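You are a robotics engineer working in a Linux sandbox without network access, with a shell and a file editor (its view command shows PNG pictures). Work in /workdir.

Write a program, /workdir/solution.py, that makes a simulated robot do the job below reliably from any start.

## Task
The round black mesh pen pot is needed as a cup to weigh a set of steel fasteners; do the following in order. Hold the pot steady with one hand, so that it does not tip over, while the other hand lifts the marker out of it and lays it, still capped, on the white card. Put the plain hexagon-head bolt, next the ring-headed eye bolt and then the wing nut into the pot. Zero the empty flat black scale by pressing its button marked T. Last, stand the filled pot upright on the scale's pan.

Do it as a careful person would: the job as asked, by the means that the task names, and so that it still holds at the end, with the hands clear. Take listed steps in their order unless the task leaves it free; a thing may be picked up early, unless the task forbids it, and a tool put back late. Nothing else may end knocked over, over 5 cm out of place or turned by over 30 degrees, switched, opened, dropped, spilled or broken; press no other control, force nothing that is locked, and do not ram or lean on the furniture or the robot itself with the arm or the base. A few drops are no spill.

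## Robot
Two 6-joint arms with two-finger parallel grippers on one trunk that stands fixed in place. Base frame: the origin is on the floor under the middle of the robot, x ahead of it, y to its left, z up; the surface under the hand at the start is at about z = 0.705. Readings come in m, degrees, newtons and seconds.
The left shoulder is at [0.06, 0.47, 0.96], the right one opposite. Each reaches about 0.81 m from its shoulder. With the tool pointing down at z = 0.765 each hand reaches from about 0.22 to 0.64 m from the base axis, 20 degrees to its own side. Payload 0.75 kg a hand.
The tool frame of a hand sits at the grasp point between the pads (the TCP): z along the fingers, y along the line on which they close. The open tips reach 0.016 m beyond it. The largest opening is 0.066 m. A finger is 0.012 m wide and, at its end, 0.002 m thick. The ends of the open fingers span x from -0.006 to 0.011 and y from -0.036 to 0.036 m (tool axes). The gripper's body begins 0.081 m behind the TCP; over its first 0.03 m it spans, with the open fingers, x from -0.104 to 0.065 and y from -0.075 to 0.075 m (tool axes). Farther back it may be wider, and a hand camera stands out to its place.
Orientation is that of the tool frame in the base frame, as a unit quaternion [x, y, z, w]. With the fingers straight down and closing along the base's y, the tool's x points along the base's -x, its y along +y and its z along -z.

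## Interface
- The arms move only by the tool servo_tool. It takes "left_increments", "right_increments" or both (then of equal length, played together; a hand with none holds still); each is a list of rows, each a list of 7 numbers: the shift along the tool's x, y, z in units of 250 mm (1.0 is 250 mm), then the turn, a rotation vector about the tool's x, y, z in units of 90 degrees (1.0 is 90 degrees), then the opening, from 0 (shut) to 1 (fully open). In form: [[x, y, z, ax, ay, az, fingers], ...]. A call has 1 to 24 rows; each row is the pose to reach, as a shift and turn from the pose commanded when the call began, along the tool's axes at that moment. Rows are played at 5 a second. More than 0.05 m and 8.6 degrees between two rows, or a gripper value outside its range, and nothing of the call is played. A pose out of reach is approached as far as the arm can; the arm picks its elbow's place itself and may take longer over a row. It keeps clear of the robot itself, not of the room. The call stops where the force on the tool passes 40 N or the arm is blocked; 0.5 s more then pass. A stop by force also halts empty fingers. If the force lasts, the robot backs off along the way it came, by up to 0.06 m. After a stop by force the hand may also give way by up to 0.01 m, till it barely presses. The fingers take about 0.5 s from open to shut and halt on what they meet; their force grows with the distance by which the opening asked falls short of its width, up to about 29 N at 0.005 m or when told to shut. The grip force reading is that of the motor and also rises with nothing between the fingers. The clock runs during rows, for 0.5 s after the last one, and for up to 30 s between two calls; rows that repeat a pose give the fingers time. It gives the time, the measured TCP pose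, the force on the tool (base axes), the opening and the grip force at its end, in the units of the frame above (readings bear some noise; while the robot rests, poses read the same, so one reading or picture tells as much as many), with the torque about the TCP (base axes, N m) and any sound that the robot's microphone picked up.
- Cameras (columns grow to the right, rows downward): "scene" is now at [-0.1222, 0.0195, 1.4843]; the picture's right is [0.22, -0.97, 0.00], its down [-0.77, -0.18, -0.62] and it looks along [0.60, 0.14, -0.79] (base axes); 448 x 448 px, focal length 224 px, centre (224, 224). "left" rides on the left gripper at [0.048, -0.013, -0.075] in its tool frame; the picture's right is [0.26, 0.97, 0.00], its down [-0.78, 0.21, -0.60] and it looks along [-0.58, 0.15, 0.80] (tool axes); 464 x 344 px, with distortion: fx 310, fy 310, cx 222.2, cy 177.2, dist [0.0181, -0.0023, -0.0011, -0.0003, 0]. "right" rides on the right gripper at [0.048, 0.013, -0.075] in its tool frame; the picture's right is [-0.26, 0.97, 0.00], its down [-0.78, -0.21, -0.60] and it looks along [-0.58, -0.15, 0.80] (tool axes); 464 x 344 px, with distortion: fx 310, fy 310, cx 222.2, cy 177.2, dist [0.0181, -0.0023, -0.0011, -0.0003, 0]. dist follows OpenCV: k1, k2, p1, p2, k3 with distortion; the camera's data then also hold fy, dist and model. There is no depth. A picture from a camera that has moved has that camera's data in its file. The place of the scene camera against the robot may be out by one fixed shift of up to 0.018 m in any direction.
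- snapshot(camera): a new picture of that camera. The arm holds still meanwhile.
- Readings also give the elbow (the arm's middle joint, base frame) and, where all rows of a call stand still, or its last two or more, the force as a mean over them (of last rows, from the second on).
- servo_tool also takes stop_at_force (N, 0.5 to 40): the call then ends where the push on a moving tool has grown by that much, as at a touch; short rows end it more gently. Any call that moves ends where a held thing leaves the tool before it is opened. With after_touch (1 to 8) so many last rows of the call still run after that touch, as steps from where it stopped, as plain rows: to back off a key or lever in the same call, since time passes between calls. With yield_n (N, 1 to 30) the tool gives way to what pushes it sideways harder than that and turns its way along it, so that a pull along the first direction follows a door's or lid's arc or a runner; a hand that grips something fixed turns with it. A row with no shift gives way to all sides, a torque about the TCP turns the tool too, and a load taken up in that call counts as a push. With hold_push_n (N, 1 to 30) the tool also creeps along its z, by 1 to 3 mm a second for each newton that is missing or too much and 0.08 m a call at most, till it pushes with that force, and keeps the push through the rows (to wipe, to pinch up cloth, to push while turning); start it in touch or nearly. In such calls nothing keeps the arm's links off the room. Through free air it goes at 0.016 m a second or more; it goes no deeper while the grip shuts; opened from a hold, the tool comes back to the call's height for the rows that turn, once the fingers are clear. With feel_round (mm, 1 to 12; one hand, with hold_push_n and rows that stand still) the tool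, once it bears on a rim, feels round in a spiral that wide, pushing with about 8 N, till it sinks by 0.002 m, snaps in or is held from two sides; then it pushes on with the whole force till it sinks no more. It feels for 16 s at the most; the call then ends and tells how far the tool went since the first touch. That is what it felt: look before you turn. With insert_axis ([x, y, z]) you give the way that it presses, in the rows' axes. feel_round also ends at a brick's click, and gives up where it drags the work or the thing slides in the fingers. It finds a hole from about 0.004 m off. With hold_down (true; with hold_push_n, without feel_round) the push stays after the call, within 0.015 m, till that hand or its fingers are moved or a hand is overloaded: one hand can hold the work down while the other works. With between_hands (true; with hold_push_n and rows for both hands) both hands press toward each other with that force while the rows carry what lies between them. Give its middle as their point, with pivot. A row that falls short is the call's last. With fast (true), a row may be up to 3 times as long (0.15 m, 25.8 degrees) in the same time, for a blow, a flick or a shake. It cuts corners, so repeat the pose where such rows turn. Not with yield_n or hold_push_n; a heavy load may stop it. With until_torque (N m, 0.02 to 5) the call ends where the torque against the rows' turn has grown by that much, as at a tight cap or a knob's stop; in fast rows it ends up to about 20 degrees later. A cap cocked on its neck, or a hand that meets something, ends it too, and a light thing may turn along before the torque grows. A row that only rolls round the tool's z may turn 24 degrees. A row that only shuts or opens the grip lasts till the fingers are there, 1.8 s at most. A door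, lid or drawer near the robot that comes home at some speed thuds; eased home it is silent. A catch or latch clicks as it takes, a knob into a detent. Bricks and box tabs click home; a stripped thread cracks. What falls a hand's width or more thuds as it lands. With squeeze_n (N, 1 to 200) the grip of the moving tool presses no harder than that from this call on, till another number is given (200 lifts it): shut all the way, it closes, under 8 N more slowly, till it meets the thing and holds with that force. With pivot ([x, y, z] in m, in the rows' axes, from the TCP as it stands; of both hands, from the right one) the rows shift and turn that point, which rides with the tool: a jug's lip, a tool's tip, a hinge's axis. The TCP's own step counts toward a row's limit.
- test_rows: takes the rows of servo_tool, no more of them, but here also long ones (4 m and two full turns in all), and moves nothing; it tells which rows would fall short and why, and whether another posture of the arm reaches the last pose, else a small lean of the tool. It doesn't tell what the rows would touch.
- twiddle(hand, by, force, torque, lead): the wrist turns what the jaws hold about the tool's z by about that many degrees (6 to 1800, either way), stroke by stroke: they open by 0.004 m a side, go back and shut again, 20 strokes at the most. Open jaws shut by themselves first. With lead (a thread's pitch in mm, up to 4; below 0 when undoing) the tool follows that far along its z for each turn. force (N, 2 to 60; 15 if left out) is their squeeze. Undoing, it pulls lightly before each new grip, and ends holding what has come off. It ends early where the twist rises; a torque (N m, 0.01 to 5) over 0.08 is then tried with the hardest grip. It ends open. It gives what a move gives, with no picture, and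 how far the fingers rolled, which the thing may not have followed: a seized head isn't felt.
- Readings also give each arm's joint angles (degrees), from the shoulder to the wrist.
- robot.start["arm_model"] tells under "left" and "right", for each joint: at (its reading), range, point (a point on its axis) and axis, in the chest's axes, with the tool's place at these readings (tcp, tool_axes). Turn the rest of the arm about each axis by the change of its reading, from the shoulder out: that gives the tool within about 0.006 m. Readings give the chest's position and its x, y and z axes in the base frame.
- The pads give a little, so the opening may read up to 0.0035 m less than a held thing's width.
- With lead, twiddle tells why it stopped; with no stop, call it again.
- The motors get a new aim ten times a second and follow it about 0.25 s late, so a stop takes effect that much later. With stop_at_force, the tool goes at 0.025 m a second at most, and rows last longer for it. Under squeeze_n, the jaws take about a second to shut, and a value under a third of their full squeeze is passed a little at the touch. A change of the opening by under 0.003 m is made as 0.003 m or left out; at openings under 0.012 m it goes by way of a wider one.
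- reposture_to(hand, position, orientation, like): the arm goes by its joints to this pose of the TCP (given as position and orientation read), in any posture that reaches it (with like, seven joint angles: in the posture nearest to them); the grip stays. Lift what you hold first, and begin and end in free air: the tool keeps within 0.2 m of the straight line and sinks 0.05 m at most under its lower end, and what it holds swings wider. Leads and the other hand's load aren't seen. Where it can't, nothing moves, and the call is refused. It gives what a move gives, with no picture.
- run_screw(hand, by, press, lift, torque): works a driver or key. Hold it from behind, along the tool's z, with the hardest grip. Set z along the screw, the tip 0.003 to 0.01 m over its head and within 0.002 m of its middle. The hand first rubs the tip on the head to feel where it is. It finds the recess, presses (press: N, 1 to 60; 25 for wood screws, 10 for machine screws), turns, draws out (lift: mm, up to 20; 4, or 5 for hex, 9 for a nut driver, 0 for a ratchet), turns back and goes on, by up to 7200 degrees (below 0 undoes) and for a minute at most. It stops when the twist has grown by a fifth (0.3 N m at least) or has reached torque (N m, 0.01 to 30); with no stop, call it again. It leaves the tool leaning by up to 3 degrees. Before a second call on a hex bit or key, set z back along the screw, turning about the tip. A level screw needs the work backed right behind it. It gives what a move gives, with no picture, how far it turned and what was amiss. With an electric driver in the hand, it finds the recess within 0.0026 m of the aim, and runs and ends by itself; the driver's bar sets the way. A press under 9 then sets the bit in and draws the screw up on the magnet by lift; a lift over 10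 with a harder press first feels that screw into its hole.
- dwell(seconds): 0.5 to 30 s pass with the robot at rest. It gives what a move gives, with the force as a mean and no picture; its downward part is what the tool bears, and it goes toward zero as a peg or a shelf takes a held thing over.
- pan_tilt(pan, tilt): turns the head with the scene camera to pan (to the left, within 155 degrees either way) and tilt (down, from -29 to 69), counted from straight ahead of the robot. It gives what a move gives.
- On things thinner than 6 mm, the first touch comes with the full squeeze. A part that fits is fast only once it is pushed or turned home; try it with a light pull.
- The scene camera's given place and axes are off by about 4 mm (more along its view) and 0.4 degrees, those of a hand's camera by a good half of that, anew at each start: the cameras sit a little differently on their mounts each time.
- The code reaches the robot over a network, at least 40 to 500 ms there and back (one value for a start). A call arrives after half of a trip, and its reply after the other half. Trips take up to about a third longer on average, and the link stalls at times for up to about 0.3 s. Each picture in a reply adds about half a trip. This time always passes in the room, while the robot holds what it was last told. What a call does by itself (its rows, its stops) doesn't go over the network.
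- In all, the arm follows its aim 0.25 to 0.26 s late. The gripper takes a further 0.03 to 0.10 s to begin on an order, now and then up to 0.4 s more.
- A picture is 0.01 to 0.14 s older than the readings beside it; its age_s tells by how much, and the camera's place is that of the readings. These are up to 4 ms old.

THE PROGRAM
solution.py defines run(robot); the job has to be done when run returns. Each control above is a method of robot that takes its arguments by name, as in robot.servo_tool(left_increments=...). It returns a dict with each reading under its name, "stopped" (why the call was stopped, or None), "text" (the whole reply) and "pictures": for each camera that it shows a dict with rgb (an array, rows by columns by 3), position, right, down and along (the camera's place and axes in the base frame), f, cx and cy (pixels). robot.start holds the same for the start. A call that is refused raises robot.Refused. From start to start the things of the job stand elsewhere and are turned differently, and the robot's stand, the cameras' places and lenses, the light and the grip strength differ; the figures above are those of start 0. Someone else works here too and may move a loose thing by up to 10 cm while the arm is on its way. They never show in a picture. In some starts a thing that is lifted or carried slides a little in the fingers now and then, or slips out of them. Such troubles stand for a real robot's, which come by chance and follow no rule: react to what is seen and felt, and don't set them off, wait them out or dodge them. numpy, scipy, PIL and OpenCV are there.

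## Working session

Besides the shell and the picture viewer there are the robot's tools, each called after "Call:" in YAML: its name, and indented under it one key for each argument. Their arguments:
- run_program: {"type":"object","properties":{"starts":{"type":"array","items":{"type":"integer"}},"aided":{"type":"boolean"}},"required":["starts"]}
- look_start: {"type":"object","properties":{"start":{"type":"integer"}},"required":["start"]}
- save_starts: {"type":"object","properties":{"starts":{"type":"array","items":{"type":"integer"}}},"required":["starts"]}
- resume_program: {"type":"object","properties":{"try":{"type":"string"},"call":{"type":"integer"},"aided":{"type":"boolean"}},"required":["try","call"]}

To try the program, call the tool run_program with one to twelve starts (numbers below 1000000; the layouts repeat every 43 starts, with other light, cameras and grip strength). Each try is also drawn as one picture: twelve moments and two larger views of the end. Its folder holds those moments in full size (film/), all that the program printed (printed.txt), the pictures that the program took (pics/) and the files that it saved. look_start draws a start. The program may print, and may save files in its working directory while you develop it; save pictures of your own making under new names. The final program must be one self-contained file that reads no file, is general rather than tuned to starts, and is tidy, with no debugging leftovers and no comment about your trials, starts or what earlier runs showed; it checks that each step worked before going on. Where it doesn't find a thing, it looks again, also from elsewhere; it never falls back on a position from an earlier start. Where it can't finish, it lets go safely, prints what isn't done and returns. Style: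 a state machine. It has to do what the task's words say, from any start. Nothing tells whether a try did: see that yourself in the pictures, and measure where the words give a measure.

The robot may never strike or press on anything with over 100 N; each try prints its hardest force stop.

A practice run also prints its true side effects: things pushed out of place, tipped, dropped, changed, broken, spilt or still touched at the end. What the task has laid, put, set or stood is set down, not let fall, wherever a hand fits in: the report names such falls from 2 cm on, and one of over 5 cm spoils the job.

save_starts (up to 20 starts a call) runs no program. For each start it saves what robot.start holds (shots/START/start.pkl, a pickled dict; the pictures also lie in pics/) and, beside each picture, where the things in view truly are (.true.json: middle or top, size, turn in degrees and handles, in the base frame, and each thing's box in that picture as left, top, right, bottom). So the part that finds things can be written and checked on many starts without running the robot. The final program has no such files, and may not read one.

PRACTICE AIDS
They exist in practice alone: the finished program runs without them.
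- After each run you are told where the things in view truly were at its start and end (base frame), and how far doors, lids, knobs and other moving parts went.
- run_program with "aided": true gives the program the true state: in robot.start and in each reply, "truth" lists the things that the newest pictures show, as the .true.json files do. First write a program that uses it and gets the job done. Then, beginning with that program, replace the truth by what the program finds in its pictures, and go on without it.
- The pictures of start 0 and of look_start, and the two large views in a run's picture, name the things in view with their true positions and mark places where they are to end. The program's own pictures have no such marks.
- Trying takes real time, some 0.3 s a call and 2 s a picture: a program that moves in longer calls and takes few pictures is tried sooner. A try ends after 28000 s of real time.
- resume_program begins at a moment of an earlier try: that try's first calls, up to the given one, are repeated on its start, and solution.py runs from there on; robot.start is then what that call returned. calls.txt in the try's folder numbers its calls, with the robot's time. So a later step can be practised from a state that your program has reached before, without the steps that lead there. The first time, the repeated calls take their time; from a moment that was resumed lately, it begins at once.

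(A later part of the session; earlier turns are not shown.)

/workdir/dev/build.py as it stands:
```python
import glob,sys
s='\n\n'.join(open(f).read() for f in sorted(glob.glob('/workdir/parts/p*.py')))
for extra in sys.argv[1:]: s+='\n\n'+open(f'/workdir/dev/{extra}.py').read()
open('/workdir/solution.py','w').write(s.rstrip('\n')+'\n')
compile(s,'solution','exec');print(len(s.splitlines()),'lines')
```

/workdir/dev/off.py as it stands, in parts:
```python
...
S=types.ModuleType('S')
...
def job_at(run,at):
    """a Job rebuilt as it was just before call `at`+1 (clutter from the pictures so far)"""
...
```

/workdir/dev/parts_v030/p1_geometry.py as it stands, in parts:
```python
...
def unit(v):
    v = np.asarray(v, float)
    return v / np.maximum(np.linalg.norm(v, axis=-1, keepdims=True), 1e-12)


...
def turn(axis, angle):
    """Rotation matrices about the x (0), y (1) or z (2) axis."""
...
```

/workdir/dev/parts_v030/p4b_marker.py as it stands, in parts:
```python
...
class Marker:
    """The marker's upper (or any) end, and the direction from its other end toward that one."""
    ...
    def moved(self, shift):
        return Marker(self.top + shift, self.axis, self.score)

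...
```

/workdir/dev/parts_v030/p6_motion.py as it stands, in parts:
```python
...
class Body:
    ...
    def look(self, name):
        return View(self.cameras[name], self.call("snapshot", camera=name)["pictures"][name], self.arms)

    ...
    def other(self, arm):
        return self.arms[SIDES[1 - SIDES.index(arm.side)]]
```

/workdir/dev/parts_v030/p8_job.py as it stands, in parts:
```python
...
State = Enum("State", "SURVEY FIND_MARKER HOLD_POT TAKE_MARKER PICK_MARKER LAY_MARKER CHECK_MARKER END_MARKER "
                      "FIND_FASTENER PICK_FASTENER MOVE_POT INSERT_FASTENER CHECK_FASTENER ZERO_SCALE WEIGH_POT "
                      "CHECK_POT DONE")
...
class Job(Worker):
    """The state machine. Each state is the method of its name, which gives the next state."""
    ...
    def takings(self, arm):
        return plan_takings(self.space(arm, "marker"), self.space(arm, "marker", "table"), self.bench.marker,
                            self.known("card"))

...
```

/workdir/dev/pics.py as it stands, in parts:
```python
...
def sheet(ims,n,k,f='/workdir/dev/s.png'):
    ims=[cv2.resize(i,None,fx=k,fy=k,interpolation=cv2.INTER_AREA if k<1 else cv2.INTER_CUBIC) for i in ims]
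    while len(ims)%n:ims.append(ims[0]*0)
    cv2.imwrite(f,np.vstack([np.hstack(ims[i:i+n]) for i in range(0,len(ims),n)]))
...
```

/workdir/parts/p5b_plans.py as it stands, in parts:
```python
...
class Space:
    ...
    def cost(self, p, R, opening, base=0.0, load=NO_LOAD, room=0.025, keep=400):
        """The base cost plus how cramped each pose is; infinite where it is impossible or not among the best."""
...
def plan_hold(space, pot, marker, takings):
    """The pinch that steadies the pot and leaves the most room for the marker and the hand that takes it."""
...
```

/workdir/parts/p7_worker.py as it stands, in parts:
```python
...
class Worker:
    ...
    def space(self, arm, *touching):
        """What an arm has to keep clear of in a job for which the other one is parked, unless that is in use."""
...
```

Call:
run_program:
  starts: [392,393,394,395,396,397,398,399,400,401,402,403]

```text
start 392: the program ran to its end; ended at 685 s after 287 calls; force stops 0; side effects: none; picture: runs/035_start392/film.png
truly, at the start (base frame, m): pen pot middle [0.45, -0.05, 0.754], turned -90.0 degrees; marker middle [0.439, -0.05, 0.768], turned -180.0 degrees; test card middle [0.258, 0.015, 0.706], turned -90.0 degrees; bolt middle [0.272, -0.291, 0.714], turned -174.0 degrees; eye bolt middle [0.428, -0.15, 0.709], turned 19.0 degrees; parts scale tare button middle [0.334, 0.125, 0.724], slid to -0.0 (shut 0.0, open 0.002); parts scale pan top [0.438, 0.18, 0.723], turned -90.0 degrees; scanner power key middle [0.498, -0.311, 0.775], slid to -0.0 (shut 0.0, open 0.002); marker cap middle [0.419, -0.05, 0.816], turned -180.0 degrees; scanner scan key middle [0.538, -0.311, 0.775], slid to -0.0 (shut 0.0, open 0.002); parts scale middle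 [0.42, 0.18, 0.714], turned -90.0 degrees; battery latch middle [0.705, -0.306, 0.811], turned to 0.0 degrees (shut 0.0, open 90.0); red scanner panel middle [0.62, -0.351, 0.755], turned -90.0 degrees; battery pack middle [0.725, -0.306, 0.789], turned -90.0 degrees; lens shutter middle [0.607, -0.476, 0.742], slid to 0.0 (shut 0.0, open 0.034)
truly, at the end (base frame, m): pen pot middle [0.436, 0.178, 0.772], turned -84.0 degrees; marker middle [0.262, 0.004, 0.716], turned -12.0 degrees; test card middle [0.258, 0.014, 0.706], turned -89.0 degrees; parts scale pan top [0.438, 0.18, 0.723], turned -90.0 degrees; scanner power key middle [0.498, -0.311, 0.775], slid to -0.0 (shut 0.0, open 0.002); scanner scan key middle [0.538, -0.311, 0.775], slid to -0.0 (shut 0.0, open 0.002); lens shutter middle [0.607, -0.476, 0.742], slid to 0.0 (shut 0.0, open 0.034); parts scale middle [0.42, 0.18, 0.714], turned -90.0 degrees; red scanner panel middle [0.62, -0.351, 0.755], turned -90.0 degrees
truly, parts that move: parts scale tare button slides from 0 (shut) to 2 (open) mm: -0 at the start, -0 to 2 on the way, -0 at the end; scanner power key slides from 0 (shut) to 2 (open) mm: -0 at the start, -0 to -0 on the way, -0 at the end; scanner scan key slides from 0 (shut) to 2 (open) mm: -0 at the start, -0 to -0 on the way, -0 at the end; battery latch turns from 0 (shut) to 90 (open) degrees: 0 at the start, 0 to 0 on the way, 0 at the end; lens shutter slides from 0 (shut) to 34 (open) mm: 0 at the start, 0 to 0 on the way, 0 at the end; laptop space key slides from 0 (shut) to 2 (open) mm: -0 at the start, -0 to -0 on the way, -0 at the end; laptop lid turns from 0 (shut) to 110 (open) degrees: 110.2 at the start, 110.2 to 110.2 on the way, 110.2 at the end; laptop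 enter key slides from 0 (shut) to 2 (open) mm: -0 at the start, -0 to -0 on the way, -0 at the end
PICK_FASTENER: the right arm has stopped: stopped in row 9 (right hand): the held thing left the tool; the commanded pose is now the measured one
PICK_FASTENER: the eye bolt is not seen in its place
The job is done.

start 393: the program ran to its end; ended at 585 s after 244 calls; force stops 0; side effects: none; picture: runs/035_start393/film.png
truly, at the start (base frame, m): pen pot middle [0.45, -0.05, 0.754], turned -90.0 degrees; marker middle [0.439, -0.05, 0.768], turned -180.0 degrees; test card middle [0.244, -0.031, 0.706], turned 149.0 degrees; bolt middle [0.279, -0.151, 0.714], turned -51.0 degrees; eye bolt middle [0.525, -0.173, 0.709], turned -122.0 degrees; parts scale tare button middle [0.334, 0.125, 0.724], slid to -0.0 (shut 0.0, open 0.002); parts scale pan top [0.438, 0.18, 0.723], turned -90.0 degrees; marker cap middle [0.419, -0.05, 0.816], turned -180.0 degrees; parts scale middle [0.42, 0.18, 0.714], turned -90.0 degrees; scanner scan key middle [0.538, -0.311, 0.775], slid to -0.0 (shut 0.0, open 0.002); battery latch middle [0.705, -0.306, 0.811], turned to 0.0 degrees (shut 0.0, open 90.0); red scanner panel middle [0.62, -0.351, 0.755], turned -90.0 degrees
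truly, at the end (base frame, m): pen pot middle [0.442, 0.176, 0.772], turned -86.0 degrees; marker middle [0.242, -0.026, 0.716], turned 59.0 degrees; test card middle [0.242, -0.032, 0.706], turned 149.0 degrees; bolt middle [0.452, 0.169, 0.734], turned 35.0 degrees; eye bolt middle [0.444, 0.18, 0.754], turned -41.0 degrees; wing nut middle [0.434, 0.177, 0.738], turned 11.0 degrees; parts scale tare button middle [0.334, 0.125, 0.724], slid to -0.0 (shut 0.0, open 0.002); parts scale pan top [0.438, 0.18, 0.723], turned -90.0 degrees; lens shutter middle [0.607, -0.476, 0.742], slid to 0.0 (shut 0.0, open 0.034); parts scale middle [0.42, 0.18, 0.714], turned -90.0 degrees
truly, parts that move: parts scale tare button slides from 0 (shut) to 2 (open) mm: -0 at the start, -0 to 2 on the way, -0 at the end; scanner scan key slides from 0 (shut) to 2 (open) mm: -0 at the start, -0 to -0 on the way, -0 at the end; battery latch turns from 0 (shut) to 90 (open) degrees: 0 at the start, 0 to 0 on the way, 0 at the end; laptop space key slides from 0 (shut) to 2 (open) mm: -0 at the start, -0 to -0 on the way, -0 at the end; scanner power key slides from 0 (shut) to 2 (open) mm: -0 at the start, -0 to -0 on the way, -0 at the end; laptop lid turns from 0 (shut) to 110 (open) degrees: 110.2 at the start, 110.2 to 110.2 on the way, 110.2 at the end; laptop power key slides from 0 (shut) to 2 (open) mm: -0 at the start, -0 to -0 on the way, -0 at the end; laptop enter key slides from 0 (shut) to 2 (open) mm: -0 at the start, -0 to -0 on the way, -0 at the end
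PICK_FASTENER: the bolt is not seen in its place
INSERT_FASTENER: the pot is not seen in its place
The job is done.

start 394: the program ran to its end; ended at 555 s after 266 calls; force stops 0; side effects: none; picture: runs/035_start394/film.png
truly, at the start (base frame, m): pen pot middle [0.495, 0.071, 0.754], turned -45.0 degrees; marker middle [0.487, 0.063, 0.768], turned -135.0 degrees; test card middle [0.31, -0.066, 0.706], turned -123.0 degrees; bolt middle [0.445, -0.083, 0.714], turned -6.0 degrees; eye bolt middle [0.623, -0.186, 0.709], turned -86.0 degrees; wing nut middle [0.534, 0.207, 0.715], turned -48.0 degrees; parts scale pan top [0.324, 0.225, 0.723], turned -45.0 degrees; marker cap middle [0.473, 0.049, 0.816], turned -135.0 degrees; parts scale middle [0.311, 0.212, 0.714], turned -45.0 degrees; laptop enter key middle [0.482, 0.497, 0.738], slid to -0.0 (shut 0.0, open 0.002); laptop middle [0.385, 0.553, 0.725], turned -42.0 degrees; laptop space key middle [0.355, 0.561, 0.738], slid to -0.0 (shut 0.0, open 0.002)
truly, at the end (base frame, m): pen pot middle [0.32, 0.22, 0.772], turned -47.0 degrees; marker middle [0.312, -0.053, 0.718], turned 74.0 degrees; test card middle [0.313, -0.062, 0.706], turned -123.0 degrees; bolt middle [0.314, 0.221, 0.736], turned 74.0 degrees; eye bolt middle [0.318, 0.22, 0.756], turned 163.0 degrees; wing nut middle [0.337, 0.201, 0.734], turned -170.0 degrees; parts scale tare button middle [0.289, 0.113, 0.724], slid to -0.0 (shut 0.0, open 0.002); parts scale pan top [0.324, 0.225, 0.723], turned -45.0 degrees; laptop space key middle [0.355, 0.561, 0.738], slid to -0.0 (shut 0.0, open 0.002); laptop middle [0.385, 0.553, 0.725], turned -42.0 degrees; laptop lid middle [0.533, 0.671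, 0.872], turned to 110.2 degrees (shut 0.0, open 110.0); parts scale middle [0.311, 0.212, 0.714], turned -45.0 degrees
truly, parts that move: laptop enter key slides from 0 (shut) to 2 (open) mm: -0 at the start, -0 to -0 on the way, -0 at the end; laptop space key slides from 0 (shut) to 2 (open) mm: -0 at the start, -0 to -0 on the way, -0 at the end; laptop lid turns from 0 (shut) to 110 (open) degrees: 110.2 at the start, 110.2 to 110.2 on the way, 110.2 at the end; laptop power key slides from 0 (shut) to 2 (open) mm: -0 at the start, -0 to -0 on the way, -0 at the end; parts scale tare button slides from 0 (shut) to 2 (open) mm: -0 at the start, -0 to 2 on the way, -0 at the end; scanner power key slides from 0 (shut) to 2 (open) mm: -0 at the start, -0 to -0 on the way, -0 at the end; scanner scan key slides from 0 (shut) to 2 (open) mm: -0 at the start, -0 to -0 on the way, -0 at the end; battery latch turns from 0 (shut) to 90 (open) degrees: 0 at the start, 0 to 0 on the way, 0 at the end
WEIGH_POT: the left arm has stopped: stopped in row 7 (left hand): the held thing left the tool; the commanded pose is now the measured one
The job is done.

start 395: the program ran to its end; ended at 755 s after 283 calls; force stops 0; side effects: none; picture: runs/035_start395/film.png
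truly, at the start (base frame, m): pen pot middle [0.45, 0.05, 0.754], turned -90.0 degrees; marker middle [0.439, 0.05, 0.768], turned -180.0 degrees; test card middle [0.243, 0.065, 0.706], turned 103.0 degrees; bolt middle [0.336, 0.069, 0.714], turned -63.0 degrees; eye bolt middle [0.37, -0.173, 0.709], turned -70.0 degrees; wing nut middle [0.686, 0.193, 0.715], turned 10.0 degrees; parts scale pan top [0.438, 0.28, 0.723], turned -90.0 degrees; marker cap middle [0.419, 0.05, 0.816], turned -180.0 degrees; scanner power key middle [0.498, -0.211, 0.775], slid to -0.0 (shut 0.0, open 0.002); scanner scan key middle [0.538, -0.211, 0.775], slid to -0.0 (shut 0.0, open 0.002); parts scale middle [0.42, 0.28, 0.714], turned -90.0 degrees; red scanner panel middle [0.62, -0.251, 0.755], turned -90.0 degrees; battery latch middle [0.705, -0.206, 0.811], turned to 0.0 degrees (shut 0.0, open 90.0)
truly, at the end (base frame, m): pen pot middle [0.433, 0.28, 0.772], turned -95.0 degrees; marker middle [0.25, 0.075, 0.716], turned 8.0 degrees; test card middle [0.25, 0.069, 0.706], turned 103.0 degrees; parts scale middle [0.42, 0.28, 0.714], turned -90.0 degrees; lens shutter middle [0.607, -0.376, 0.742], slid to 0.0 (shut 0.0, open 0.034)
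truly, parts that move: scanner power key slides from 0 (shut) to 2 (open) mm: -0 at the start, -0 to -0 on the way, -0 at the end; scanner scan key slides from 0 (shut) to 2 (open) mm: -0 at the start, -0 to -0 on the way, -0 at the end; battery latch turns from 0 (shut) to 90 (open) degrees: 0 at the start, 0 to 0 on the way, 0 at the end; parts scale tare button slides from 0 (shut) to 2 (open) mm: -0 at the start, -0 to 2 on the way, -0 at the end; laptop space key slides from 0 (shut) to 2 (open) mm: -0 at the start, -0 to -0 on the way, -0 at the end; laptop lid turns from 0 (shut) to 110 (open) degrees: 110.2 at the start, 110.2 to 110.2 on the way, 110.2 at the end; laptop enter key slides from 0 (shut) to 2 (open) mm: -0 at the start, -0 to -0 on the way, -0 at the end; laptop power key slides from 0 (shut) to 2 (open) mm: -0 at the start, -0 to -0 on the way, -0 at the end
INSERT_FASTENER: the pot is not seen in its place
FIND_FASTENER: the wing nut cannot be found
The job is done.

start 396: the program ran to its end; ended at 584 s after 253 calls; force stops 0; side effects: none; picture: runs/035_start396/film.png
truly, at the start (base frame, m): pen pot middle [0.45, -0.05, 0.754], turned -90.0 degrees; marker middle [0.439, -0.05, 0.768], turned -180.0 degrees; test card middle [0.273, 0.011, 0.706], turned 85.0 degrees; eye bolt middle [0.399, -0.202, 0.709], turned -25.0 degrees; parts scale tare button middle [0.334, 0.125, 0.724], slid to -0.0 (shut 0.0, open 0.002); parts scale pan top [0.438, 0.18, 0.723], turned -90.0 degrees; marker cap middle [0.419, -0.05, 0.816], turned -180.0 degrees; scanner scan key middle [0.538, -0.311, 0.775], slid to -0.0 (shut 0.0, open 0.002); parts scale middle [0.42, 0.18, 0.714], turned -90.0 degrees; battery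 latch middle [0.705, -0.306, 0.811], turned to 0.0 degrees (shut 0.0, open 90.0); red scanner panel middle [0.62, -0.351, 0.755], turned -90.0 degrees; battery pack middle [0.725, -0.306, 0.789], turned -90.0 degrees
truly, at the end (base frame, m): pen pot middle [0.438, 0.179, 0.772], turned -88.0 degrees; marker middle [0.276, 0.002, 0.716], turned -6.0 degrees; test card middle [0.277, 0.009, 0.706], turned 85.0 degrees; parts scale tare button middle [0.334, 0.125, 0.724], slid to -0.0 (shut 0.0, open 0.002); parts scale pan top [0.438, 0.18, 0.723], turned -90.0 degrees; scanner power key middle [0.498, -0.311, 0.775], slid to -0.0 (shut 0.0, open 0.002); scanner scan key middle [0.538, -0.311, 0.775], slid to -0.0 (shut 0.0, open 0.002); parts scale middle [0.42, 0.18, 0.714], turned -90.0 degrees; lens shutter middle [0.607, -0.476, 0.742], slid to 0.0 (shut 0.0, open 0.034)
truly, parts that move: parts scale tare button slides from 0 (shut) to 2 (open) mm: -0 at the start, -0 to 2 on the way, -0 at the end; scanner scan key slides from 0 (shut) to 2 (open) mm: -0 at the start, -0 to -0 on the way, -0 at the end; battery latch turns from 0 (shut) to 90 (open) degrees: 0 at the start, 0 to 0 on the way, 0 at the end; laptop space key slides from 0 (shut) to 2 (open) mm: -0 at the start, -0 to -0 on the way, -0 at the end; scanner power key slides from 0 (shut) to 2 (open) mm: -0 at the start, -0 to -0 on the way, -0 at the end; laptop enter key slides from 0 (shut) to 2 (open) mm: -0 at the start, -0 to -0 on the way, -0 at the end; laptop lid turns from 0 (shut) to 110 (open) degrees: 110.2 at the start, 110.2 to 110.2 on the way, 110.2 at the end; laptop power key slides from 0 (shut) to 2 (open) mm: -0 at the start, -0 to -0 on the way, -0 at the end
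INSERT_FASTENER: the pot is not seen in its place
The job is done.

start 397: the program ran to its end; ended at 565 s after 225 calls; force stops 0; side effects: none; picture: runs/035_start397/film.png
truly, at the start (base frame, m): pen pot middle [0.495, 0.071, 0.754], turned -45.0 degrees; marker middle [0.487, 0.063, 0.768], turned -135.0 degrees; test card middle [0.337, -0.016, 0.706], turned -133.0 degrees; bolt middle [0.376, -0.139, 0.714], turned 137.0 degrees; eye bolt middle [0.561, -0.158, 0.709], turned -67.0 degrees; wing nut middle [0.668, 0.157, 0.715], turned 78.0 degrees; parts scale pan top [0.324, 0.225, 0.723], turned -45.0 degrees; marker cap middle [0.473, 0.049, 0.816], turned -135.0 degrees; parts scale middle [0.311, 0.212, 0.714], turned -45.0 degrees
truly, at the end (base frame, m): pen pot middle [0.324, 0.224, 0.772], turned -38.0 degrees; marker middle [0.344, -0.007, 0.718], turned 63.0 degrees; test card middle [0.338, -0.012, 0.706], turned -133.0 degrees; bolt middle [0.33, 0.239, 0.756], turned 33.0 degrees; eye bolt middle [0.328, 0.223, 0.754], turned 101.0 degrees; wing nut middle [0.309, 0.21, 0.734], turned -61.0 degrees; parts scale tare button middle [0.289, 0.112, 0.724], slid to -0.0 (shut 0.0, open 0.002); parts scale pan top [0.324, 0.225, 0.723], turned -45.0 degrees; laptop space key middle [0.355, 0.561, 0.738], slid to -0.0 (shut 0.0, open 0.002); laptop middle [0.386, 0.553, 0.725], turned -42.0 degrees; laptop enter key middle [0.483, 0.496, 0.738], slid to -0.0 (shut 0.0, open 0.002); laptop lid middle [0.533, 0.671, 0.872], turned to 110.2 degrees (shut 0.0, open 110.0); parts scale middle [0.311, 0.212, 0.714], turned -45.0 degrees
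truly, parts that move: laptop space key slides from 0 (shut) to 2 (open) mm: -0 at the start, -0 to -0 on the way, -0 at the end; laptop lid turns from 0 (shut) to 110 (open) degrees: 110.2 at the start, 110.2 to 110.2 on the way, 110.2 at the end; laptop enter key slides from 0 (shut) to 2 (open) mm: -0 at the start, -0 to -0 on the way, -0 at the end; parts scale tare button slides from 0 (shut) to 2 (open) mm: -0 at the start, -0 to 2 on the way, -0 at the end; scanner power key slides from 0 (shut) to 2 (open) mm: -0 at the start, -0 to -0 on the way, -0 at the end; scanner scan key slides from 0 (shut) to 2 (open) mm: -0 at the start, -0 to -0 on the way, -0 at the end; battery latch turns from 0 (shut) to 90 (open) degrees: 0 at the start, 0 to 0 on the way, 0 at the end; laptop escape key slides from 0 (shut) to 2 (open) mm: -0 at the start, -0 to -0 on the way, -0 at the end
The job is done.

start 398: the program ran to its end; ended at 767 s after 341 calls; force stops 0; side effects: none; picture: runs/035_start398/film.png
truly, at the start (base frame, m): pen pot middle [0.495, 0.071, 0.754], turned -45.0 degrees; marker middle [0.487, 0.063, 0.768], turned -135.0 degrees; test card middle [0.38, -0.03, 0.706], turned 45.0 degrees; bolt middle [0.577, -0.198, 0.714], turned 66.0 degrees; eye bolt middle [0.542, -0.012, 0.709], turned 15.0 degrees; wing nut middle [0.602, 0.253, 0.715], turned 39.0 degrees; parts scale pan top [0.324, 0.225, 0.723], turned -45.0 degrees; marker cap middle [0.473, 0.049, 0.816], turned -135.0 degrees; parts scale middle [0.311, 0.212, 0.714], turned -45.0 degrees; scanner power key middle [0.713, -0.08, 0.775], slid to -0.0 (shut 0.0, open 0.002); laptop enter key middle [0.483, 0.496, 0.738], slid to -0.0 (shut 0.0,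 open 0.002)
truly, at the end (base frame, m): pen pot middle [0.324, 0.223, 0.772], turned -27.0 degrees; marker middle [0.393, -0.024, 0.716], turned -35.0 degrees; test card middle [0.385, -0.032, 0.706], turned 44.0 degrees; bolt middle [0.32, 0.228, 0.732], turned 142.0 degrees; eye bolt middle [0.32, 0.225, 0.756], turned 46.0 degrees; wing nut middle [0.319, 0.216, 0.736], turned -17.0 degrees; parts scale tare button middle [0.289, 0.112, 0.724], slid to -0.0 (shut 0.0, open 0.002); parts scale pan top [0.324, 0.225, 0.723], turned -45.0 degrees; laptop space key middle [0.355, 0.561, 0.738], slid to -0.0 (shut 0.0, open 0.002); laptop middle [0.386, 0.553, 0.725], turned -42.0 degrees; laptop enter key middle [0.483, 0.496, 0.738], slid to -0.0 (shut 0.0, open 0.002); laptop lid middle [0.533, 0.671, 0.872], turned to 110.2 degrees (shut 0.0, open 110.0); parts scale middle [0.311, 0.212, 0.714], turned -45.0 degrees
truly, parts that move: scanner power key slides from 0 (shut) to 2 (open) mm: -0 at the start, -0 to -0 on the way, -0 at the end; laptop enter key slides from 0 (shut) to 2 (open) mm: -0 at the start, -0 to -0 on the way, -0 at the end; laptop space key slides from 0 (shut) to 2 (open) mm: -0 at the start, -0 to -0 on the way, -0 at the end; laptop lid turns from 0 (shut) to 110 (open) degrees: 110.2 at the start, 110.2 to 110.2 on the way, 110.2 at the end; parts scale tare button slides from 0 (shut) to 2 (open) mm: -0 at the start, -0 to 2 on the way, -0 at the end; scanner scan key slides from 0 (shut) to 2 (open) mm: -0 at the start, -0 to -0 on the way, -0 at the end; battery latch turns from 0 (shut) to 90 (open) degrees: 0 at the start, 0 to 0 on the way, 0 at the end; laptop power key slides from 0 (shut) to 2 (open) mm: -0 at the start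, -0 to -0 on the way, -0 at the end
PICK_FASTENER: the right arm has stopped: stopped in row 9 (right hand): the held thing left the tool; the commanded pose is now the measured one
The job is done.

start 399: the program ran to its end; ended at 262 s after 91 calls; force stops 0; side effects: none; picture: runs/035_start399/film.png
truly, at the start (base frame, m): pen pot middle [0.45, -0.15, 0.754], turned -90.0 degrees; marker middle [0.439, -0.15, 0.768], turned -180.0 degrees; test card middle [0.245, 0.005, 0.706], turned 76.0 degrees; eye bolt middle [0.437, -0.262, 0.709], turned 30.0 degrees; parts scale tare button middle [0.334, 0.025, 0.724], slid to -0.0 (shut 0.0, open 0.002); parts scale pan top [0.438, 0.08, 0.723], turned -90.0 degrees; marker cap middle [0.419, -0.15, 0.816], turned -180.0 degrees; parts scale middle [0.42, 0.08, 0.714], turned -90.0 degrees; scanner power key middle [0.498, -0.411, 0.775], slid to -0.0 (shut 0.0, open 0.002); scanner scan key middle [0.538, -0.411, 0.775], slid to -0.0 (shut 0.0, open 0.002); battery latch middle [0.705, -0.406, 0.811], turned to 0.0 degrees (shut 0.0, open 90.0)
truly, at the end (base frame, m): pen pot middle [0.45, -0.15, 0.754], turned -90.0 degrees; marker middle [0.439, -0.15, 0.768], turned -180.0 degrees; test card middle [0.245, 0.005, 0.706], turned 76.0 degrees; bolt middle [0.238, -0.26, 0.714], turned -167.0 degrees; eye bolt middle [0.437, -0.262, 0.709], turned 30.0 degrees; wing nut middle [0.604, -0.107, 0.715], turned -21.0 degrees; parts scale tare button middle [0.334, 0.025, 0.724], slid to -0.0 (shut 0.0, open 0.002); parts scale pan top [0.438, 0.08, 0.723], turned -90.0 degrees; scanner power key middle [0.498, -0.411, 0.775], slid to -0.0 (shut 0.0, open 0.002); scanner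 scan key middle [0.538, -0.411, 0.775], slid to -0.0 (shut 0.0, open 0.002); marker cap middle [0.419, -0.15, 0.816], turned -180.0 degrees; red scanner panel middle [0.62, -0.451, 0.755], turned -90.0 degrees
truly, parts that move: parts scale tare button slides from 0 (shut) to 2 (open) mm: -0 at the start, -0 to -0 on the way, -0 at the end; scanner power key slides from 0 (shut) to 2 (open) mm: -0 at the start, -0 to -0 on the way, -0 at the end; scanner scan key slides from 0 (shut) to 2 (open) mm: -0 at the start, -0 to -0 on the way, -0 at the end; battery latch turns from 0 (shut) to 90 (open) degrees: 0 at the start, 0 to 0 on the way, 0 at the end; laptop space key slides from 0 (shut) to 2 (open) mm: -0 at the start, -0 to -0 on the way, -0 at the end; laptop lid turns from 0 (shut) to 110 (open) degrees: 110.2 at the start, 110.2 to 110.2 on the way, 110.2 at the end; laptop enter key slides from 0 (shut) to 2 (open) mm: -0 at the start, -0 to -0 on the way, -0 at the end
HOLD_POT: the left hand has no way to take the marker to the card
HOLD_POT: the left hand has no way to take the marker to the card
HOLD_POT: the left hand has no way to take the marker to the card
HOLD_POT: the left hand has no way to take the marker to the card
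HOLD_POT: the left hand has no way to take the marker to the card
HOLD_POT: the left hand has no way to take the marker to the card
HOLD_POT: the left hand has no way to take the marker to the card
HOLD_POT: the left hand has no way to take the marker to the card
HOLD_POT: the left hand has no way to take the marker to the card
Not done: the marker is not on the card; the bolt is not in the pot; the eye bolt is not in the pot; the wing nut is not in the pot; the scale is not zeroed; the pot is not on the scale

start 400: the program ran to its end; ended at 710 s after 274 calls; force stops 0; side effects: none; picture: runs/035_start400/film.png
truly, at the start (base frame, m): pen pot middle [0.495, 0.071, 0.754], turned -45.0 degrees; marker middle [0.487, 0.063, 0.768], turned -135.0 degrees; test card middle [0.398, 0.018, 0.706], turned 140.0 degrees; bolt middle [0.523, -0.242, 0.714], turned -39.0 degrees; eye bolt middle [0.603, -0.104, 0.709], turned 101.0 degrees; wing nut middle [0.562, 0.234, 0.715], turned -157.0 degrees; parts scale pan top [0.324, 0.225, 0.723], turned -45.0 degrees; marker cap middle [0.473, 0.049, 0.816], turned -135.0 degrees; parts scale middle [0.311, 0.212, 0.714], turned -45.0 degrees; laptop enter key middle [0.483, 0.496, 0.738], slid to -0.0 (shut 0.0, open 0.002)
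truly, at the end (base frame, m): pen pot middle [0.321, 0.231, 0.772], turned -61.0 degrees; marker middle [0.395, 0.019, 0.716], turned -145.0 degrees; test card middle [0.396, 0.015, 0.706], turned 140.0 degrees; eye bolt middle [0.321, 0.229, 0.755], turned 159.0 degrees; parts scale tare button middle [0.289, 0.112, 0.724], slid to -0.0 (shut 0.0, open 0.002); parts scale pan top [0.324, 0.225, 0.723], turned -45.0 degrees; laptop space key middle [0.355, 0.561, 0.738], slid to -0.0 (shut 0.0, open 0.002); laptop middle [0.386, 0.553, 0.725], turned -42.0 degrees; laptop enter key middle [0.483, 0.496, 0.738], slid to -0.0 (shut 0.0, open 0.002); laptop lid middle [0.533, 0.671, 0.872], turned to 110.2 degrees (shut 0.0, open 110.0); parts scale middle [0.311, 0.212, 0.714], turned -45.0 degrees
truly, parts that move: laptop enter key slides from 0 (shut) to 2 (open) mm: -0 at the start, -0 to -0 on the way, -0 at the end; laptop space key slides from 0 (shut) to 2 (open) mm: -0 at the start, -0 to -0 on the way, -0 at the end; laptop lid turns from 0 (shut) to 110 (open) degrees: 110.2 at the start, 110.2 to 110.2 on the way, 110.2 at the end; parts scale tare button slides from 0 (shut) to 2 (open) mm: -0 at the start, -0 to 2 on the way, -0 at the end; scanner power key slides from 0 (shut) to 2 (open) mm: -0 at the start, -0 to -0 on the way, -0 at the end; scanner scan key slides from 0 (shut) to 2 (open) mm: -0 at the start, -0 to -0 on the way, -0 at the end; battery latch turns from 0 (shut) to 90 (open) degrees: 0 at the start, 0 to 0 on the way, 0 at the end
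WEIGH_POT: the left arm has stopped: stopped in row 9 (left hand): the held thing left the tool; the commanded pose is now the measured one
The job is done.

start 401: the program ran to its end; ended at 485 s after 220 calls; force stops 0; side effects: none; picture: runs/035_start401/film.png
truly, at the start (base frame, m): pen pot middle [0.495, 0.071, 0.754], turned -45.0 degrees; marker middle [0.487, 0.063, 0.768], turned -135.0 degrees; test card middle [0.308, -0.038, 0.706], turned 153.0 degrees; bolt middle [0.51, -0.009, 0.714], turned -139.0 degrees; eye bolt middle [0.588, -0.081, 0.709], turned -13.0 degrees; wing nut middle [0.602, 0.25, 0.715], turned -95.0 degrees; parts scale pan top [0.324, 0.225, 0.723], turned -45.0 degrees; marker cap middle [0.473, 0.049, 0.816], turned -135.0 degrees; parts scale middle [0.311, 0.212, 0.714], turned -45.0 degrees
truly, at the end (base frame, m): pen pot middle [0.324, 0.227, 0.772], turned -44.0 degrees; marker middle [0.295, -0.046, 0.716], turned -113.0 degrees; test card middle [0.306, -0.039, 0.706], turned 153.0 degrees; bolt middle [0.329, 0.227, 0.736], turned 77.0 degrees; eye bolt middle [0.325, 0.254, 0.769], turned -119.0 degrees; wing nut middle [0.307, 0.218, 0.734], turned -78.0 degrees; parts scale tare button middle [0.289, 0.112, 0.724], slid to -0.0 (shut 0.0, open 0.002); parts scale pan top [0.324, 0.225, 0.723], turned -45.0 degrees; laptop space key middle [0.355, 0.561, 0.738], slid to -0.0 (shut 0.0, open 0.002); laptop middle [0.386, 0.553, 0.725], turned -42.0 degrees; laptop enter key middle [0.483, 0.496, 0.738], slid to -0.0 (shut 0.0, open 0.002); laptop lid middle [0.533, 0.671, 0.872], turned to 110.2 degrees (shut 0.0, open 110.0); parts scale middle [0.311, 0.212, 0.714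], turned -45.0 degrees
truly, parts that move: laptop space key slides from 0 (shut) to 2 (open) mm: -0 at the start, -0 to -0 on the way, -0 at the end; laptop enter key slides from 0 (shut) to 2 (open) mm: -0 at the start, -0 to -0 on the way, -0 at the end; laptop lid turns from 0 (shut) to 110 (open) degrees: 110.2 at the start, 110.2 to 110.2 on the way, 110.2 at the end; parts scale tare button slides from 0 (shut) to 2 (open) mm: -0 at the start, -0 to 2 on the way, -0 at the end; scanner power key slides from 0 (shut) to 2 (open) mm: -0 at the start, -0 to -0 on the way, -0 at the end; scanner scan key slides from 0 (shut) to 2 (open) mm: -0 at the start, -0 to -0 on the way, -0 at the end; battery latch turns from 0 (shut) to 90 (open) degrees: 0 at the start, 0 to 0 on the way, 0 at the end; laptop escape key slides from 0 (shut) to 2 (open) mm: -0 at the start, -0 to -0 on the way, -0 at the end
The job is done.

start 402: the program ran to its end; ended at 535 s after 223 calls; force stops 0; side effects: none; picture: runs/035_start402/film.png
truly, at the start (base frame, m): pen pot middle [0.5, 0.05, 0.754], turned -90.0 degrees; marker middle [0.489, 0.05, 0.768], turned -180.0 degrees; test card middle [0.291, 0.049, 0.706], turned -14.0 degrees; bolt middle [0.292, -0.057, 0.714], turned 130.0 degrees; eye bolt middle [0.568, -0.062, 0.709], turned -129.0 degrees; parts scale tare button middle [0.384, 0.225, 0.724], slid to -0.0 (shut 0.0, open 0.002); parts scale pan top [0.488, 0.28, 0.723], turned -90.0 degrees; marker cap middle [0.469, 0.05, 0.816], turned -180.0 degrees; parts scale middle [0.47, 0.28, 0.714], turned -90.0 degrees; scanner power key middle [0.548, -0.211, 0.775], slid to -0.0 (shut 0.0, open 0.002); scanner scan key middle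 [0.588, -0.211, 0.775], slid to -0.0 (shut 0.0, open 0.002)
truly, at the end (base frame, m): pen pot middle [0.488, 0.28, 0.772], turned -87.0 degrees; marker middle [0.287, 0.054, 0.716], turned 60.0 degrees; test card middle [0.287, 0.044, 0.706], turned -15.0 degrees; eye bolt middle [0.488, 0.279, 0.753], turned 64.0 degrees; parts scale pan top [0.488, 0.28, 0.723], turned -90.0 degrees; parts scale middle [0.47, 0.28, 0.714], turned -90.0 degrees; scanner power key middle [0.548, -0.211, 0.775], slid to -0.0 (shut 0.0, open 0.002)
truly, parts that move: parts scale tare button slides from 0 (shut) to 2 (open) mm: -0 at the start, -0 to 2 on the way, -0 at the end; scanner power key slides from 0 (shut) to 2 (open) mm: -0 at the start, -0 to -0 on the way, -0 at the end; scanner scan key slides from 0 (shut) to 2 (open) mm: -0 at the start, -0 to -0 on the way, -0 at the end; laptop space key slides from 0 (shut) to 2 (open) mm: -0 at the start, -0 to -0 on the way, -0 at the end; laptop lid turns from 0 (shut) to 110 (open) degrees: 110.2 at the start, 110.2 to 110.2 on the way, 110.2 at the end; battery latch turns from 0 (shut) to 90 (open) degrees: 0 at the start, 0 to 0 on the way, 0 at the end; laptop enter key slides from 0 (shut) to 2 (open) mm: -0 at the start, -0 to -0 on the way, -0 at the end
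The job is done.

start 403: the program ran to its end; ended at 541 s after 238 calls; force stops 0; side effects: none; picture: runs/035_start403/film.png
truly, at the start (base frame, m): pen pot middle [0.45, -0.05, 0.754], turned -90.0 degrees; marker middle [0.439, -0.05, 0.768], turned -180.0 degrees; test card middle [0.253, -0.034, 0.706], turned -46.0 degrees; bolt middle [0.3, -0.19, 0.714], turned 135.0 degrees; eye bolt middle [0.4, -0.228, 0.709], turned 49.0 degrees; wing nut middle [0.564, -0.065, 0.715], turned 96.0 degrees; parts scale tare button middle [0.334, 0.125, 0.724], slid to -0.0 (shut 0.0, open 0.002); parts scale pan top [0.438, 0.18, 0.723], turned -90.0 degrees; marker cap middle [0.419, -0.05, 0.816], turned -180.0 degrees; scanner power key middle [0.498, -0.311, 0.775], slid to -0.0 (shut 0.0, open 0.002); scanner scan key middle [0.538, -0.311, 0.775], slid to -0.0 (shut 0.0, open 0.002); parts scale middle [0.42, 0.18, 0.714], turned -90.0 degrees; red scanner panel middle [0.62, -0.351, 0.755], turned -90.0 degrees; battery latch middle [0.705, -0.306, 0.811], turned to 0.0 degrees (shut 0.0, open 90.0)
truly, at the end (base frame, m): pen pot middle [0.443, 0.182, 0.772], turned -86.0 degrees; marker middle [0.249, -0.027, 0.716], turned 45.0 degrees; test card middle [0.254, -0.032, 0.706], turned -46.0 degrees; bolt middle [0.448, 0.176, 0.736], turned -12.0 degrees; eye bolt middle [0.442, 0.182, 0.753], turned 92.0 degrees; wing nut middle [0.424, 0.161, 0.741], turned 141.0 degrees; parts scale tare button middle [0.334, 0.125, 0.724], slid to -0.0 (shut 0.0, open 0.002); parts scale pan top [0.438, 0.18, 0.723], turned -90.0 degrees; scanner scan key middle [0.538, -0.311, 0.775], slid to -0.0 (shut 0.0, open 0.002); lens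 shutter middle [0.607, -0.476, 0.742], slid to 0.0 (shut 0.0, open 0.034); parts scale middle [0.42, 0.18, 0.714], turned -90.0 degrees; red scanner panel middle [0.62, -0.351, 0.755], turned -90.0 degrees
truly, parts that move: parts scale tare button slides from 0 (shut) to 2 (open) mm: -0 at the start, -0 to 2 on the way, -0 at the end; scanner power key slides from 0 (shut) to 2 (open) mm: -0 at the start, -0 to -0 on the way, -0 at the end; scanner scan key slides from 0 (shut) to 2 (open) mm: -0 at the start, -0 to -0 on the way, -0 at the end; battery latch turns from 0 (shut) to 90 (open) degrees: 0 at the start, 0 to 0 on the way, 0 at the end; laptop space key slides from 0 (shut) to 2 (open) mm: -0 at the start, -0 to -0 on the way, -0 at the end; laptop lid turns from 0 (shut) to 110 (open) degrees: 110.2 at the start, 110.2 to 110.2 on the way, 110.2 at the end; laptop enter key slides from 0 (shut) to 2 (open) mm: -0 at the start, -0 to -0 on the way, -0 at the end; laptop power key slides from 0 (shut) to 2 (open) mm: -0 at the start, -0 to -0 on the way, -0 at the end
PICK_FASTENER: the bolt is not seen in its place
INSERT_FASTENER: the pot is not seen in its place
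The job is done.
```

```bash
cd /workdir
cat > dev/stop1.py <<'EOF'
# dev hook: stop at the first plan for the pot
_hold=Job.hold_pot
def _h(self):
    try:
        for arm in self.arms.values():
            try:
                t=self.takings(self.body.other(arm));print(arm.side,'holds; takings',len(t.cost),t.cost.min().round(1),end=' ')
                print(plan_hold(self.space(arm,"pot"),self.things["pot"],self.bench.marker,t).cost)
            except NoWay as e:print(arm.side,e)
        m=self.bench.marker;print(m.top,m.axis,m.score,{n:t.p for n,t in self.things.items()})
        self.body.look('scene')
    finally:return State.DONE
Job.hold_pot=_h
EOF
python3 dev/build.py stop1 harness; cat parts/p4b_marker.py | sed -n 1,75p
```

```text
2454 lines
# ---------------------------------------------------------------------------------------------
# The marker, found by its dark silhouette
# ---------------------------------------------------------------------------------------------

class Marker:
    """The marker's upper (or any) end, and the direction from its other end toward that one."""

    def __init__(self, top, axis, score):
        self.top, self.axis, self.score = top, axis, score

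    def point(self, depth):
        return self.top - np.multiply.outer(depth, self.axis)

    @property
    def middle(self):
        return self.point(MARKER_LENGTH / 2)

    def moved(self, shift):
        return Marker(self.top + shift, self.axis, self.score)

    def corners(self):
        return np.vstack([rod(*self.point(MARKER_LENGTH * np.array([k, k + 1]) / 4), MARKER_RADIUS) for k in range(4)])

    def obstacle(self):
        return capsule(self.point(0.004), self.point(MARKER_LENGTH - 0.004), MARKER_RADIUS + 0.001)


# The marker's edges: depth from the cap's end, angle round it from the camera's side, and the way
# to the bright side (outward, along the axis). They are its flanks, its end and its stripes.
MARKER_EDGES = np.array(
    [(depth, angle, 1, 0) for depth in np.r_[3:41:5, 72:106:5] / 1000 for angle in (-90, 90)]
    + [(0, angle, 1, 1) for angle in np.linspace(105, 255, 6)]
    + [(depth, angle, 0, way) for depth, way in ((0.043, -1), (0.0665, 1), (LABEL_END, -1))
       for angle in (-45, -15, 15, 45)])


def marker_contrast(views, tops, axes, step):
    """For each supposed marker, the contrast summed along its visible edges, and their length."""
    depth, angle, out, along = MARKER_EDGES.T[..., None]
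    total, length = 0, 0
    for view in views:
        pose = view.pose()
        side = np.cross(axes, unit(pose[0] - tops))
        radial = np.cos(angle * DEG) * np.cross(unit(side), axes)[:, None] + np.sin(angle * DEG) * unit(side)[:, None]
        radial[dot(axes, pose[0] - tops) < 0] *= np.where(depth == 0, -1, 1)
        points = tops[:, None] - depth * axes[:, None] + MARKER_RADIUS * radial
        ray, bright = unit(points - pose[0]), out * radial + along * axes[:, None]
        bright = unit(bright - ray * dot(bright, ray)[..., None])
        outside, inside = (view.project(points + sign * step * bright, pose) for sign in (1, -1))
        shade = cv2.GaussianBlur(view.shade, (0, 0), 0.4 * step / view.pixel_size(tops[0]))
        light, dark = sample(shade, outside), sample(shade, inside)
        foreshortening = np.where(along.T == 0, np.linalg.norm(side, axis=1)[:, None], 1)
        weight = view.clear(outside) * view.clear(inside) * foreshortening
        total = total + (np.clip((light - dark) / (dark + 0.1), -0.2, 0.45) * weight).sum(1)
        length = length + weight.sum(1)
    return total, length


def best_marker(views, poses, guesses, spread):
    """The best of the guessed values for poses(), improved by a search that narrows step by step."""
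    def ranked(guesses, step):
        total, length = marker_contrast(views, *poses(guesses), step)
        return guesses[np.argsort(0.05 * length - total)]

    random = np.random.default_rng(0)
    best = ranked(guesses, 0.004)[:8]
    for share, step in ((1.0, 0.003), (0.6, 0.0025), (0.4, 0.002), (0.2, 0.002)):
        guesses = np.repeat(best, 40, 0)
        best = ranked(guesses + share * np.multiply(spread, random.normal(size=guesses.shape)), step)[:8]
    tops, axes = poses(best[:1])
    total, length = marker_contrast(views, tops, axes, 0.0025)
    return Marker(tops[0], axes[0], total[0] / max(length[0], 20))


def marker_in_pot(views, pot):
```

Call:
run_program:
  starts: [399]
  aided: true

```text
start 399: the program ran to its end; ended at 139 s after 43 calls; force stops 0; side effects: none; picture: runs/036_start399/film.png
truly, at the start (base frame, m): pen pot middle [0.45, -0.15, 0.754], turned -90.0 degrees; marker middle [0.439, -0.15, 0.768], turned -180.0 degrees; test card middle [0.245, 0.005, 0.706], turned 76.0 degrees; eye bolt middle [0.437, -0.262, 0.709], turned 30.0 degrees; parts scale tare button middle [0.334, 0.025, 0.724], slid to -0.0 (shut 0.0, open 0.002); parts scale pan top [0.438, 0.08, 0.723], turned -90.0 degrees; marker cap middle [0.419, -0.15, 0.816], turned -180.0 degrees; parts scale middle [0.42, 0.08, 0.714], turned -90.0 degrees; scanner power key middle [0.498, -0.411, 0.775], slid to -0.0 (shut 0.0, open 0.002); scanner scan key middle [0.538, -0.411, 0.775], slid to -0.0 (shut 0.0, open 0.002); battery latch middle [0.705, -0.406, 0.811], turned to 0.0 degrees (shut 0.0, open 90.0)
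truly, at the end (base frame, m): pen pot middle [0.45, -0.15, 0.754], turned -90.0 degrees; marker middle [0.439, -0.15, 0.768], turned -180.0 degrees; test card middle [0.245, 0.005, 0.706], turned 76.0 degrees; bolt middle [0.238, -0.26, 0.714], turned -167.0 degrees; eye bolt middle [0.437, -0.262, 0.709], turned 30.0 degrees; parts scale tare button middle [0.334, 0.025, 0.724], slid to -0.0 (shut 0.0, open 0.002); parts scale pan top [0.438, 0.08, 0.723], turned -90.0 degrees; scanner power key middle [0.498, -0.411, 0.775], slid to -0.0 (shut 0.0, open 0.002); scanner scan key middle [0.538, -0.411, 0.775], slid to -0.0 (shut 0.0, open 0.002); marker cap middle [0.419, -0.15, 0.816], turned -180.0 degrees; red scanner panel middle [0.62, -0.451, 0.755], turned -90.0 degrees
truly, parts that move: parts scale tare button slides from 0 (shut) to 2 (open) mm: -0 at the start, -0 to -0 on the way, -0 at the end; scanner power key slides from 0 (shut) to 2 (open) mm: -0 at the start, -0 to -0 on the way, -0 at the end; scanner scan key slides from 0 (shut) to 2 (open) mm: -0 at the start, -0 to -0 on the way, -0 at the end; battery latch turns from 0 (shut) to 90 (open) degrees: 0 at the start, 0 to 0 on the way, 0 at the end; laptop space key slides from 0 (shut) to 2 (open) mm: -0 at the start, -0 to -0 on the way, -0 at the end; laptop lid turns from 0 (shut) to 110 (open) degrees: 110.2 at the start, 110.2 to 110.2 on the way, 110.2 at the end; laptop power key slides from 0 (shut) to 2 (open) mm: -0 at the start, -0 to -0 on the way, -0 at the end
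left holds; takings 54 2.4 left the left hand has no way to hold the pot beside the other hand
right holds; takings 20 2.2 9.636104332190847
[ 0.412 -0.15   0.836] [-0.418 -0.025  0.908] 0.2876594336294299 {'scale': array([0.422, 0.081, 0.705]), 'pot': array([ 0.453, -0.15 ,  0.705]), 'card': array([0.247, 0.005, 0.705]), 'wing nut': array([ 0.606, -0.105,  0.705])}
Not done: the marker is not on the card; the bolt is not in the pot; the eye bolt is not in the pot; the wing nut is not in the pot; the scale is not zeroed; the pot is not on the scale
calls 44 pics 16 cpu 33 moves 0
```

```bash
cd /workdir/dev; cat raw.py; ls ../runs/035_start399/pics | grep png | tr '\n' ' '; sed -n 75,104p ../parts/p4b_marker.py; sed -n 38,52p ../runs/035_start399/calls.txt | cut -c1-140
```

```text
"""contact sheet of an unlogged run's pictures by call number: raw.py run ncols scale call call ..."""
import sys,glob,cv2,numpy as np
from pics import sheet
d='/workdir/runs/'+sys.argv[1]
calls=[int(l.split()[0]) for l in open(d+'/calls.txt') if 'snapshot' in l]
files=[f for f in sorted(glob.glob(d+'/pics/*.png'),key=lambda f:int(f.split('/')[-1].split('_')[0])) if not f.split('/')[-1].startswith('000_')]
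print(len(calls),len(files));M=dict(zip(calls,files));ims=[]
for c in map(int,sys.argv[4:]):
    im=cv2.imread(M[c]);im=((im/255.)**.75*255).astype(np.uint8)
    if im.shape[0]!=344:im=np.pad(im[50:394],((0,0),(8,8),(0,0)))
    cv2.putText(im,'%d %s'%(c,M[c].split('/')[-1]),(5,16),0,.55,(0,255,255),1,cv2.LINE_AA);ims.append(im)
sheet(ims,int(sys.argv[2]),float(sys.argv[3]))
000_left.png 000_right.png 000_scene.png 005_scene.png 008_left.png 012_left.png 016_left.png 022_left.png 027_left.png 029_left.png 033_left.png 037_right.png 041_right.png 044_right.png 050_right.png 054_right.png 057_right.png 061_right.png 064_right.png 066_right.png 069_right.png 070_scene.png 072_right.png 075_right.png 076_scene.png 078_right.png 082_scene.png 084_right.png 087_right.png 089_right.png 091_right.png 094_right.png 096_right.png 098_right.png 101_right.png 103_right.png 105_right.png 108_right.png 110_right.png 112_right.png 113_scene.png 115_right.png def marker_in_pot(views, pot):
    """The marker as it stands on the pot's floor and leans on its rim."""
    def poses(x):
        foot = np.c_[x[:, :2], np.full(len(x), POT_FLOOR + 0.004)]
        foot[:, :2] *= np.minimum(1, 0.029 / np.maximum(np.linalg.norm(x[:, :2], axis=1), 1e-6))[:, None]
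        axis = unit(np.clip(x[:, 3:], 0.022, 0.029) * heading(x[:, 2]) + POT_HEIGHT * UP - foot)
        return pot.p + foot + MARKER_LENGTH * axis, axis

    span = np.linspace(-0.024, 0.024, 7)
    guesses = np.stack(choices(span, span, np.arange(0, 360, 6) * DEG, [0.025]), -1)
    return best_marker(views, poses, guesses, (0.004, 0.004, 4 * DEG, 0.0015))


def marker_lying(view, near=None):
    """The marker as it lies on the table or the card."""
    def poses(x):
        axis = heading(x[:, 2])
        return np.c_[x[:, :2], np.full(len(x), TABLE + 0.01)] + MARKER_LENGTH / 2 * axis, axis

    guesses = [(*guess.point(along, 0)[:2], guess.yaw + half) for guess in outline_guesses(view, "marker", near, 4)
               for half in (0, np.pi) for along in np.arange(-0.03, 0.031, 0.003)]
    marker = best_marker([view], poses, np.array(guesses), (0.003, 0.003, 2 * DEG))
    # Its two dark stretches are of one length, but the cap is the darker.
    lines = marker.point(np.add.outer((0.005, 0.072), np.arange(8) / 220))
    lanes = lines[..., None, :] + np.outer(np.linspace(-0.006, 0.006, 5), np.cross(marker.axis, UP))
    cap, label = np.median(sample(view.shade, view.project(lanes)).min(-1), 1)
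    if cap > label:
        marker = Marker(marker.point(LABEL_END), -marker.axis, marker.score)
    score = marker.score if max(cap, label) < 0.7 else 0.0
    return Thing("marker", marker.middle, np.arctan2(marker.axis[1], marker.axis[0]), score)
38 117.6 s servo_tool
39 117.7 s snapshot
40 124.0 s servo_tool
41 124.2 s snapshot
42 130.6 s servo_tool
43 133.9 s servo_tool
44 134.1 s snapshot
45 153.9 s servo_tool
46 154.1 s snapshot
47 157.9 s servo_tool
48 158.1 s snapshot
49 162.4 s servo_tool
50 162.7 s snapshot
51 165.0 s snapshot
52 169.2 s servo_tool
```

```bash
cd /workdir/dev; python3 - <<'EOF'
import glob,cv2,numpy as np
d='/workdir/runs/035_start399/pics/'
ims=[]
for f in ['005_scene','064_right','066_right','069_right','072_right','075_right','078_right','084_right','087_right','089_right','091_right','094_right']:
    im=cv2.imread(d+f+'.png');im=((im/255.)**.75*255).astype(np.uint8)
    if im.shape[0]!=344:im=np.pad(im[50:394],((0,0),(8,8),(0,0)))
    cv2.putText(im,f,(5,16),0,.55,(0,255,255),1,cv2.LINE_AA);ims.append(im)
from pics import sheet
sheet(ims,4,.8)
EOF
python3 - <<'EOF'
import sys;sys.path.insert(0,'/workdir/dev')
from off import *
j=job_at('036_start399',42);A=j.arms;m0=j.bench.marker;rng=np.random.default_rng(0)
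for k in range(12):
    a=np.radians([0,0,10,-10,20,-20,30,-30,45,-45,60,-60][k]);Rz=S.turn(2,a);pot=j.things['pot']
    j.bench.marker=S.Marker(pot.p+Rz@(m0.top-pot.p),Rz@m0.axis,.3) if k else S.Marker(np.array([.411,-.15,.836]),S.unit(np.array([-.39,0,.92])),.3)
    out=[]
    for arm in A.values():
        try:
            t=j.takings(j.body.other(arm));out.append('%s holds: %d takings %.1f'%(arm.side,len(t.cost),t.cost.min()))
            out.append('%.1f'%S.plan_hold(j.space(arm,'pot'),pot,j.bench.marker,t).cost)
        except S.NoWay as e:out.append(str(e)[4:34])
    print(round(np.degrees(a)),out)
EOF
```

```text
0 ['left holds: 54 takings 2.4', 'left hand has no way to hold t', 'right holds: 20 takings 2.3', '9.2']
0 ['left holds: 54 takings 2.4', 'left hand has no way to hold t', 'right holds: 20 takings 2.2', '9.6']
10 ['left holds: 54 takings 2.5', 'left hand has no way to hold t', 'right holds: 23 takings 2.1', '8.4']
-10 ['left holds: 53 takings 2.4', 'left hand has no way to hold t', 'right holds: 20 takings 2.3', '8.1']
20 ['left holds: 55 takings 2.5', 'left hand has no way to hold t', 'right holds: 19 takings 2.4', '8.9']
-20 ['left holds: 56 takings 2.3', 'left hand has no way to hold t', 'right holds: 17 takings 2.7', '7.9']
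30 ['left holds: 57 takings 2.7', 'left hand has no way to hold t', 'right holds: 23 takings 3.1', '10.2']
-30 ['left holds: 56 takings 2.3', 'left hand has no way to hold t', 'right holds: 17 takings 3.4', '8.0']
45 ['left holds: 57 takings 2.7', 'left hand has no way to hold t', 'right holds: 18 takings 3.9', '14.0']
-45 ['left holds: 57 takings 2.2', 'left hand has no way to hold t', 'right holds: 15 takings 5.0', '9.5']
60 ['left holds: 55 takings 2.4', 'left hand has no way to hold t', 'right holds: 7 takings 5.7', 'right hand has no way to hold ']
-60 ['left holds: 59 takings 2.2', 'left hand has no way to hold t', 'right holds: 14 takings 6.0', '8.5']
```

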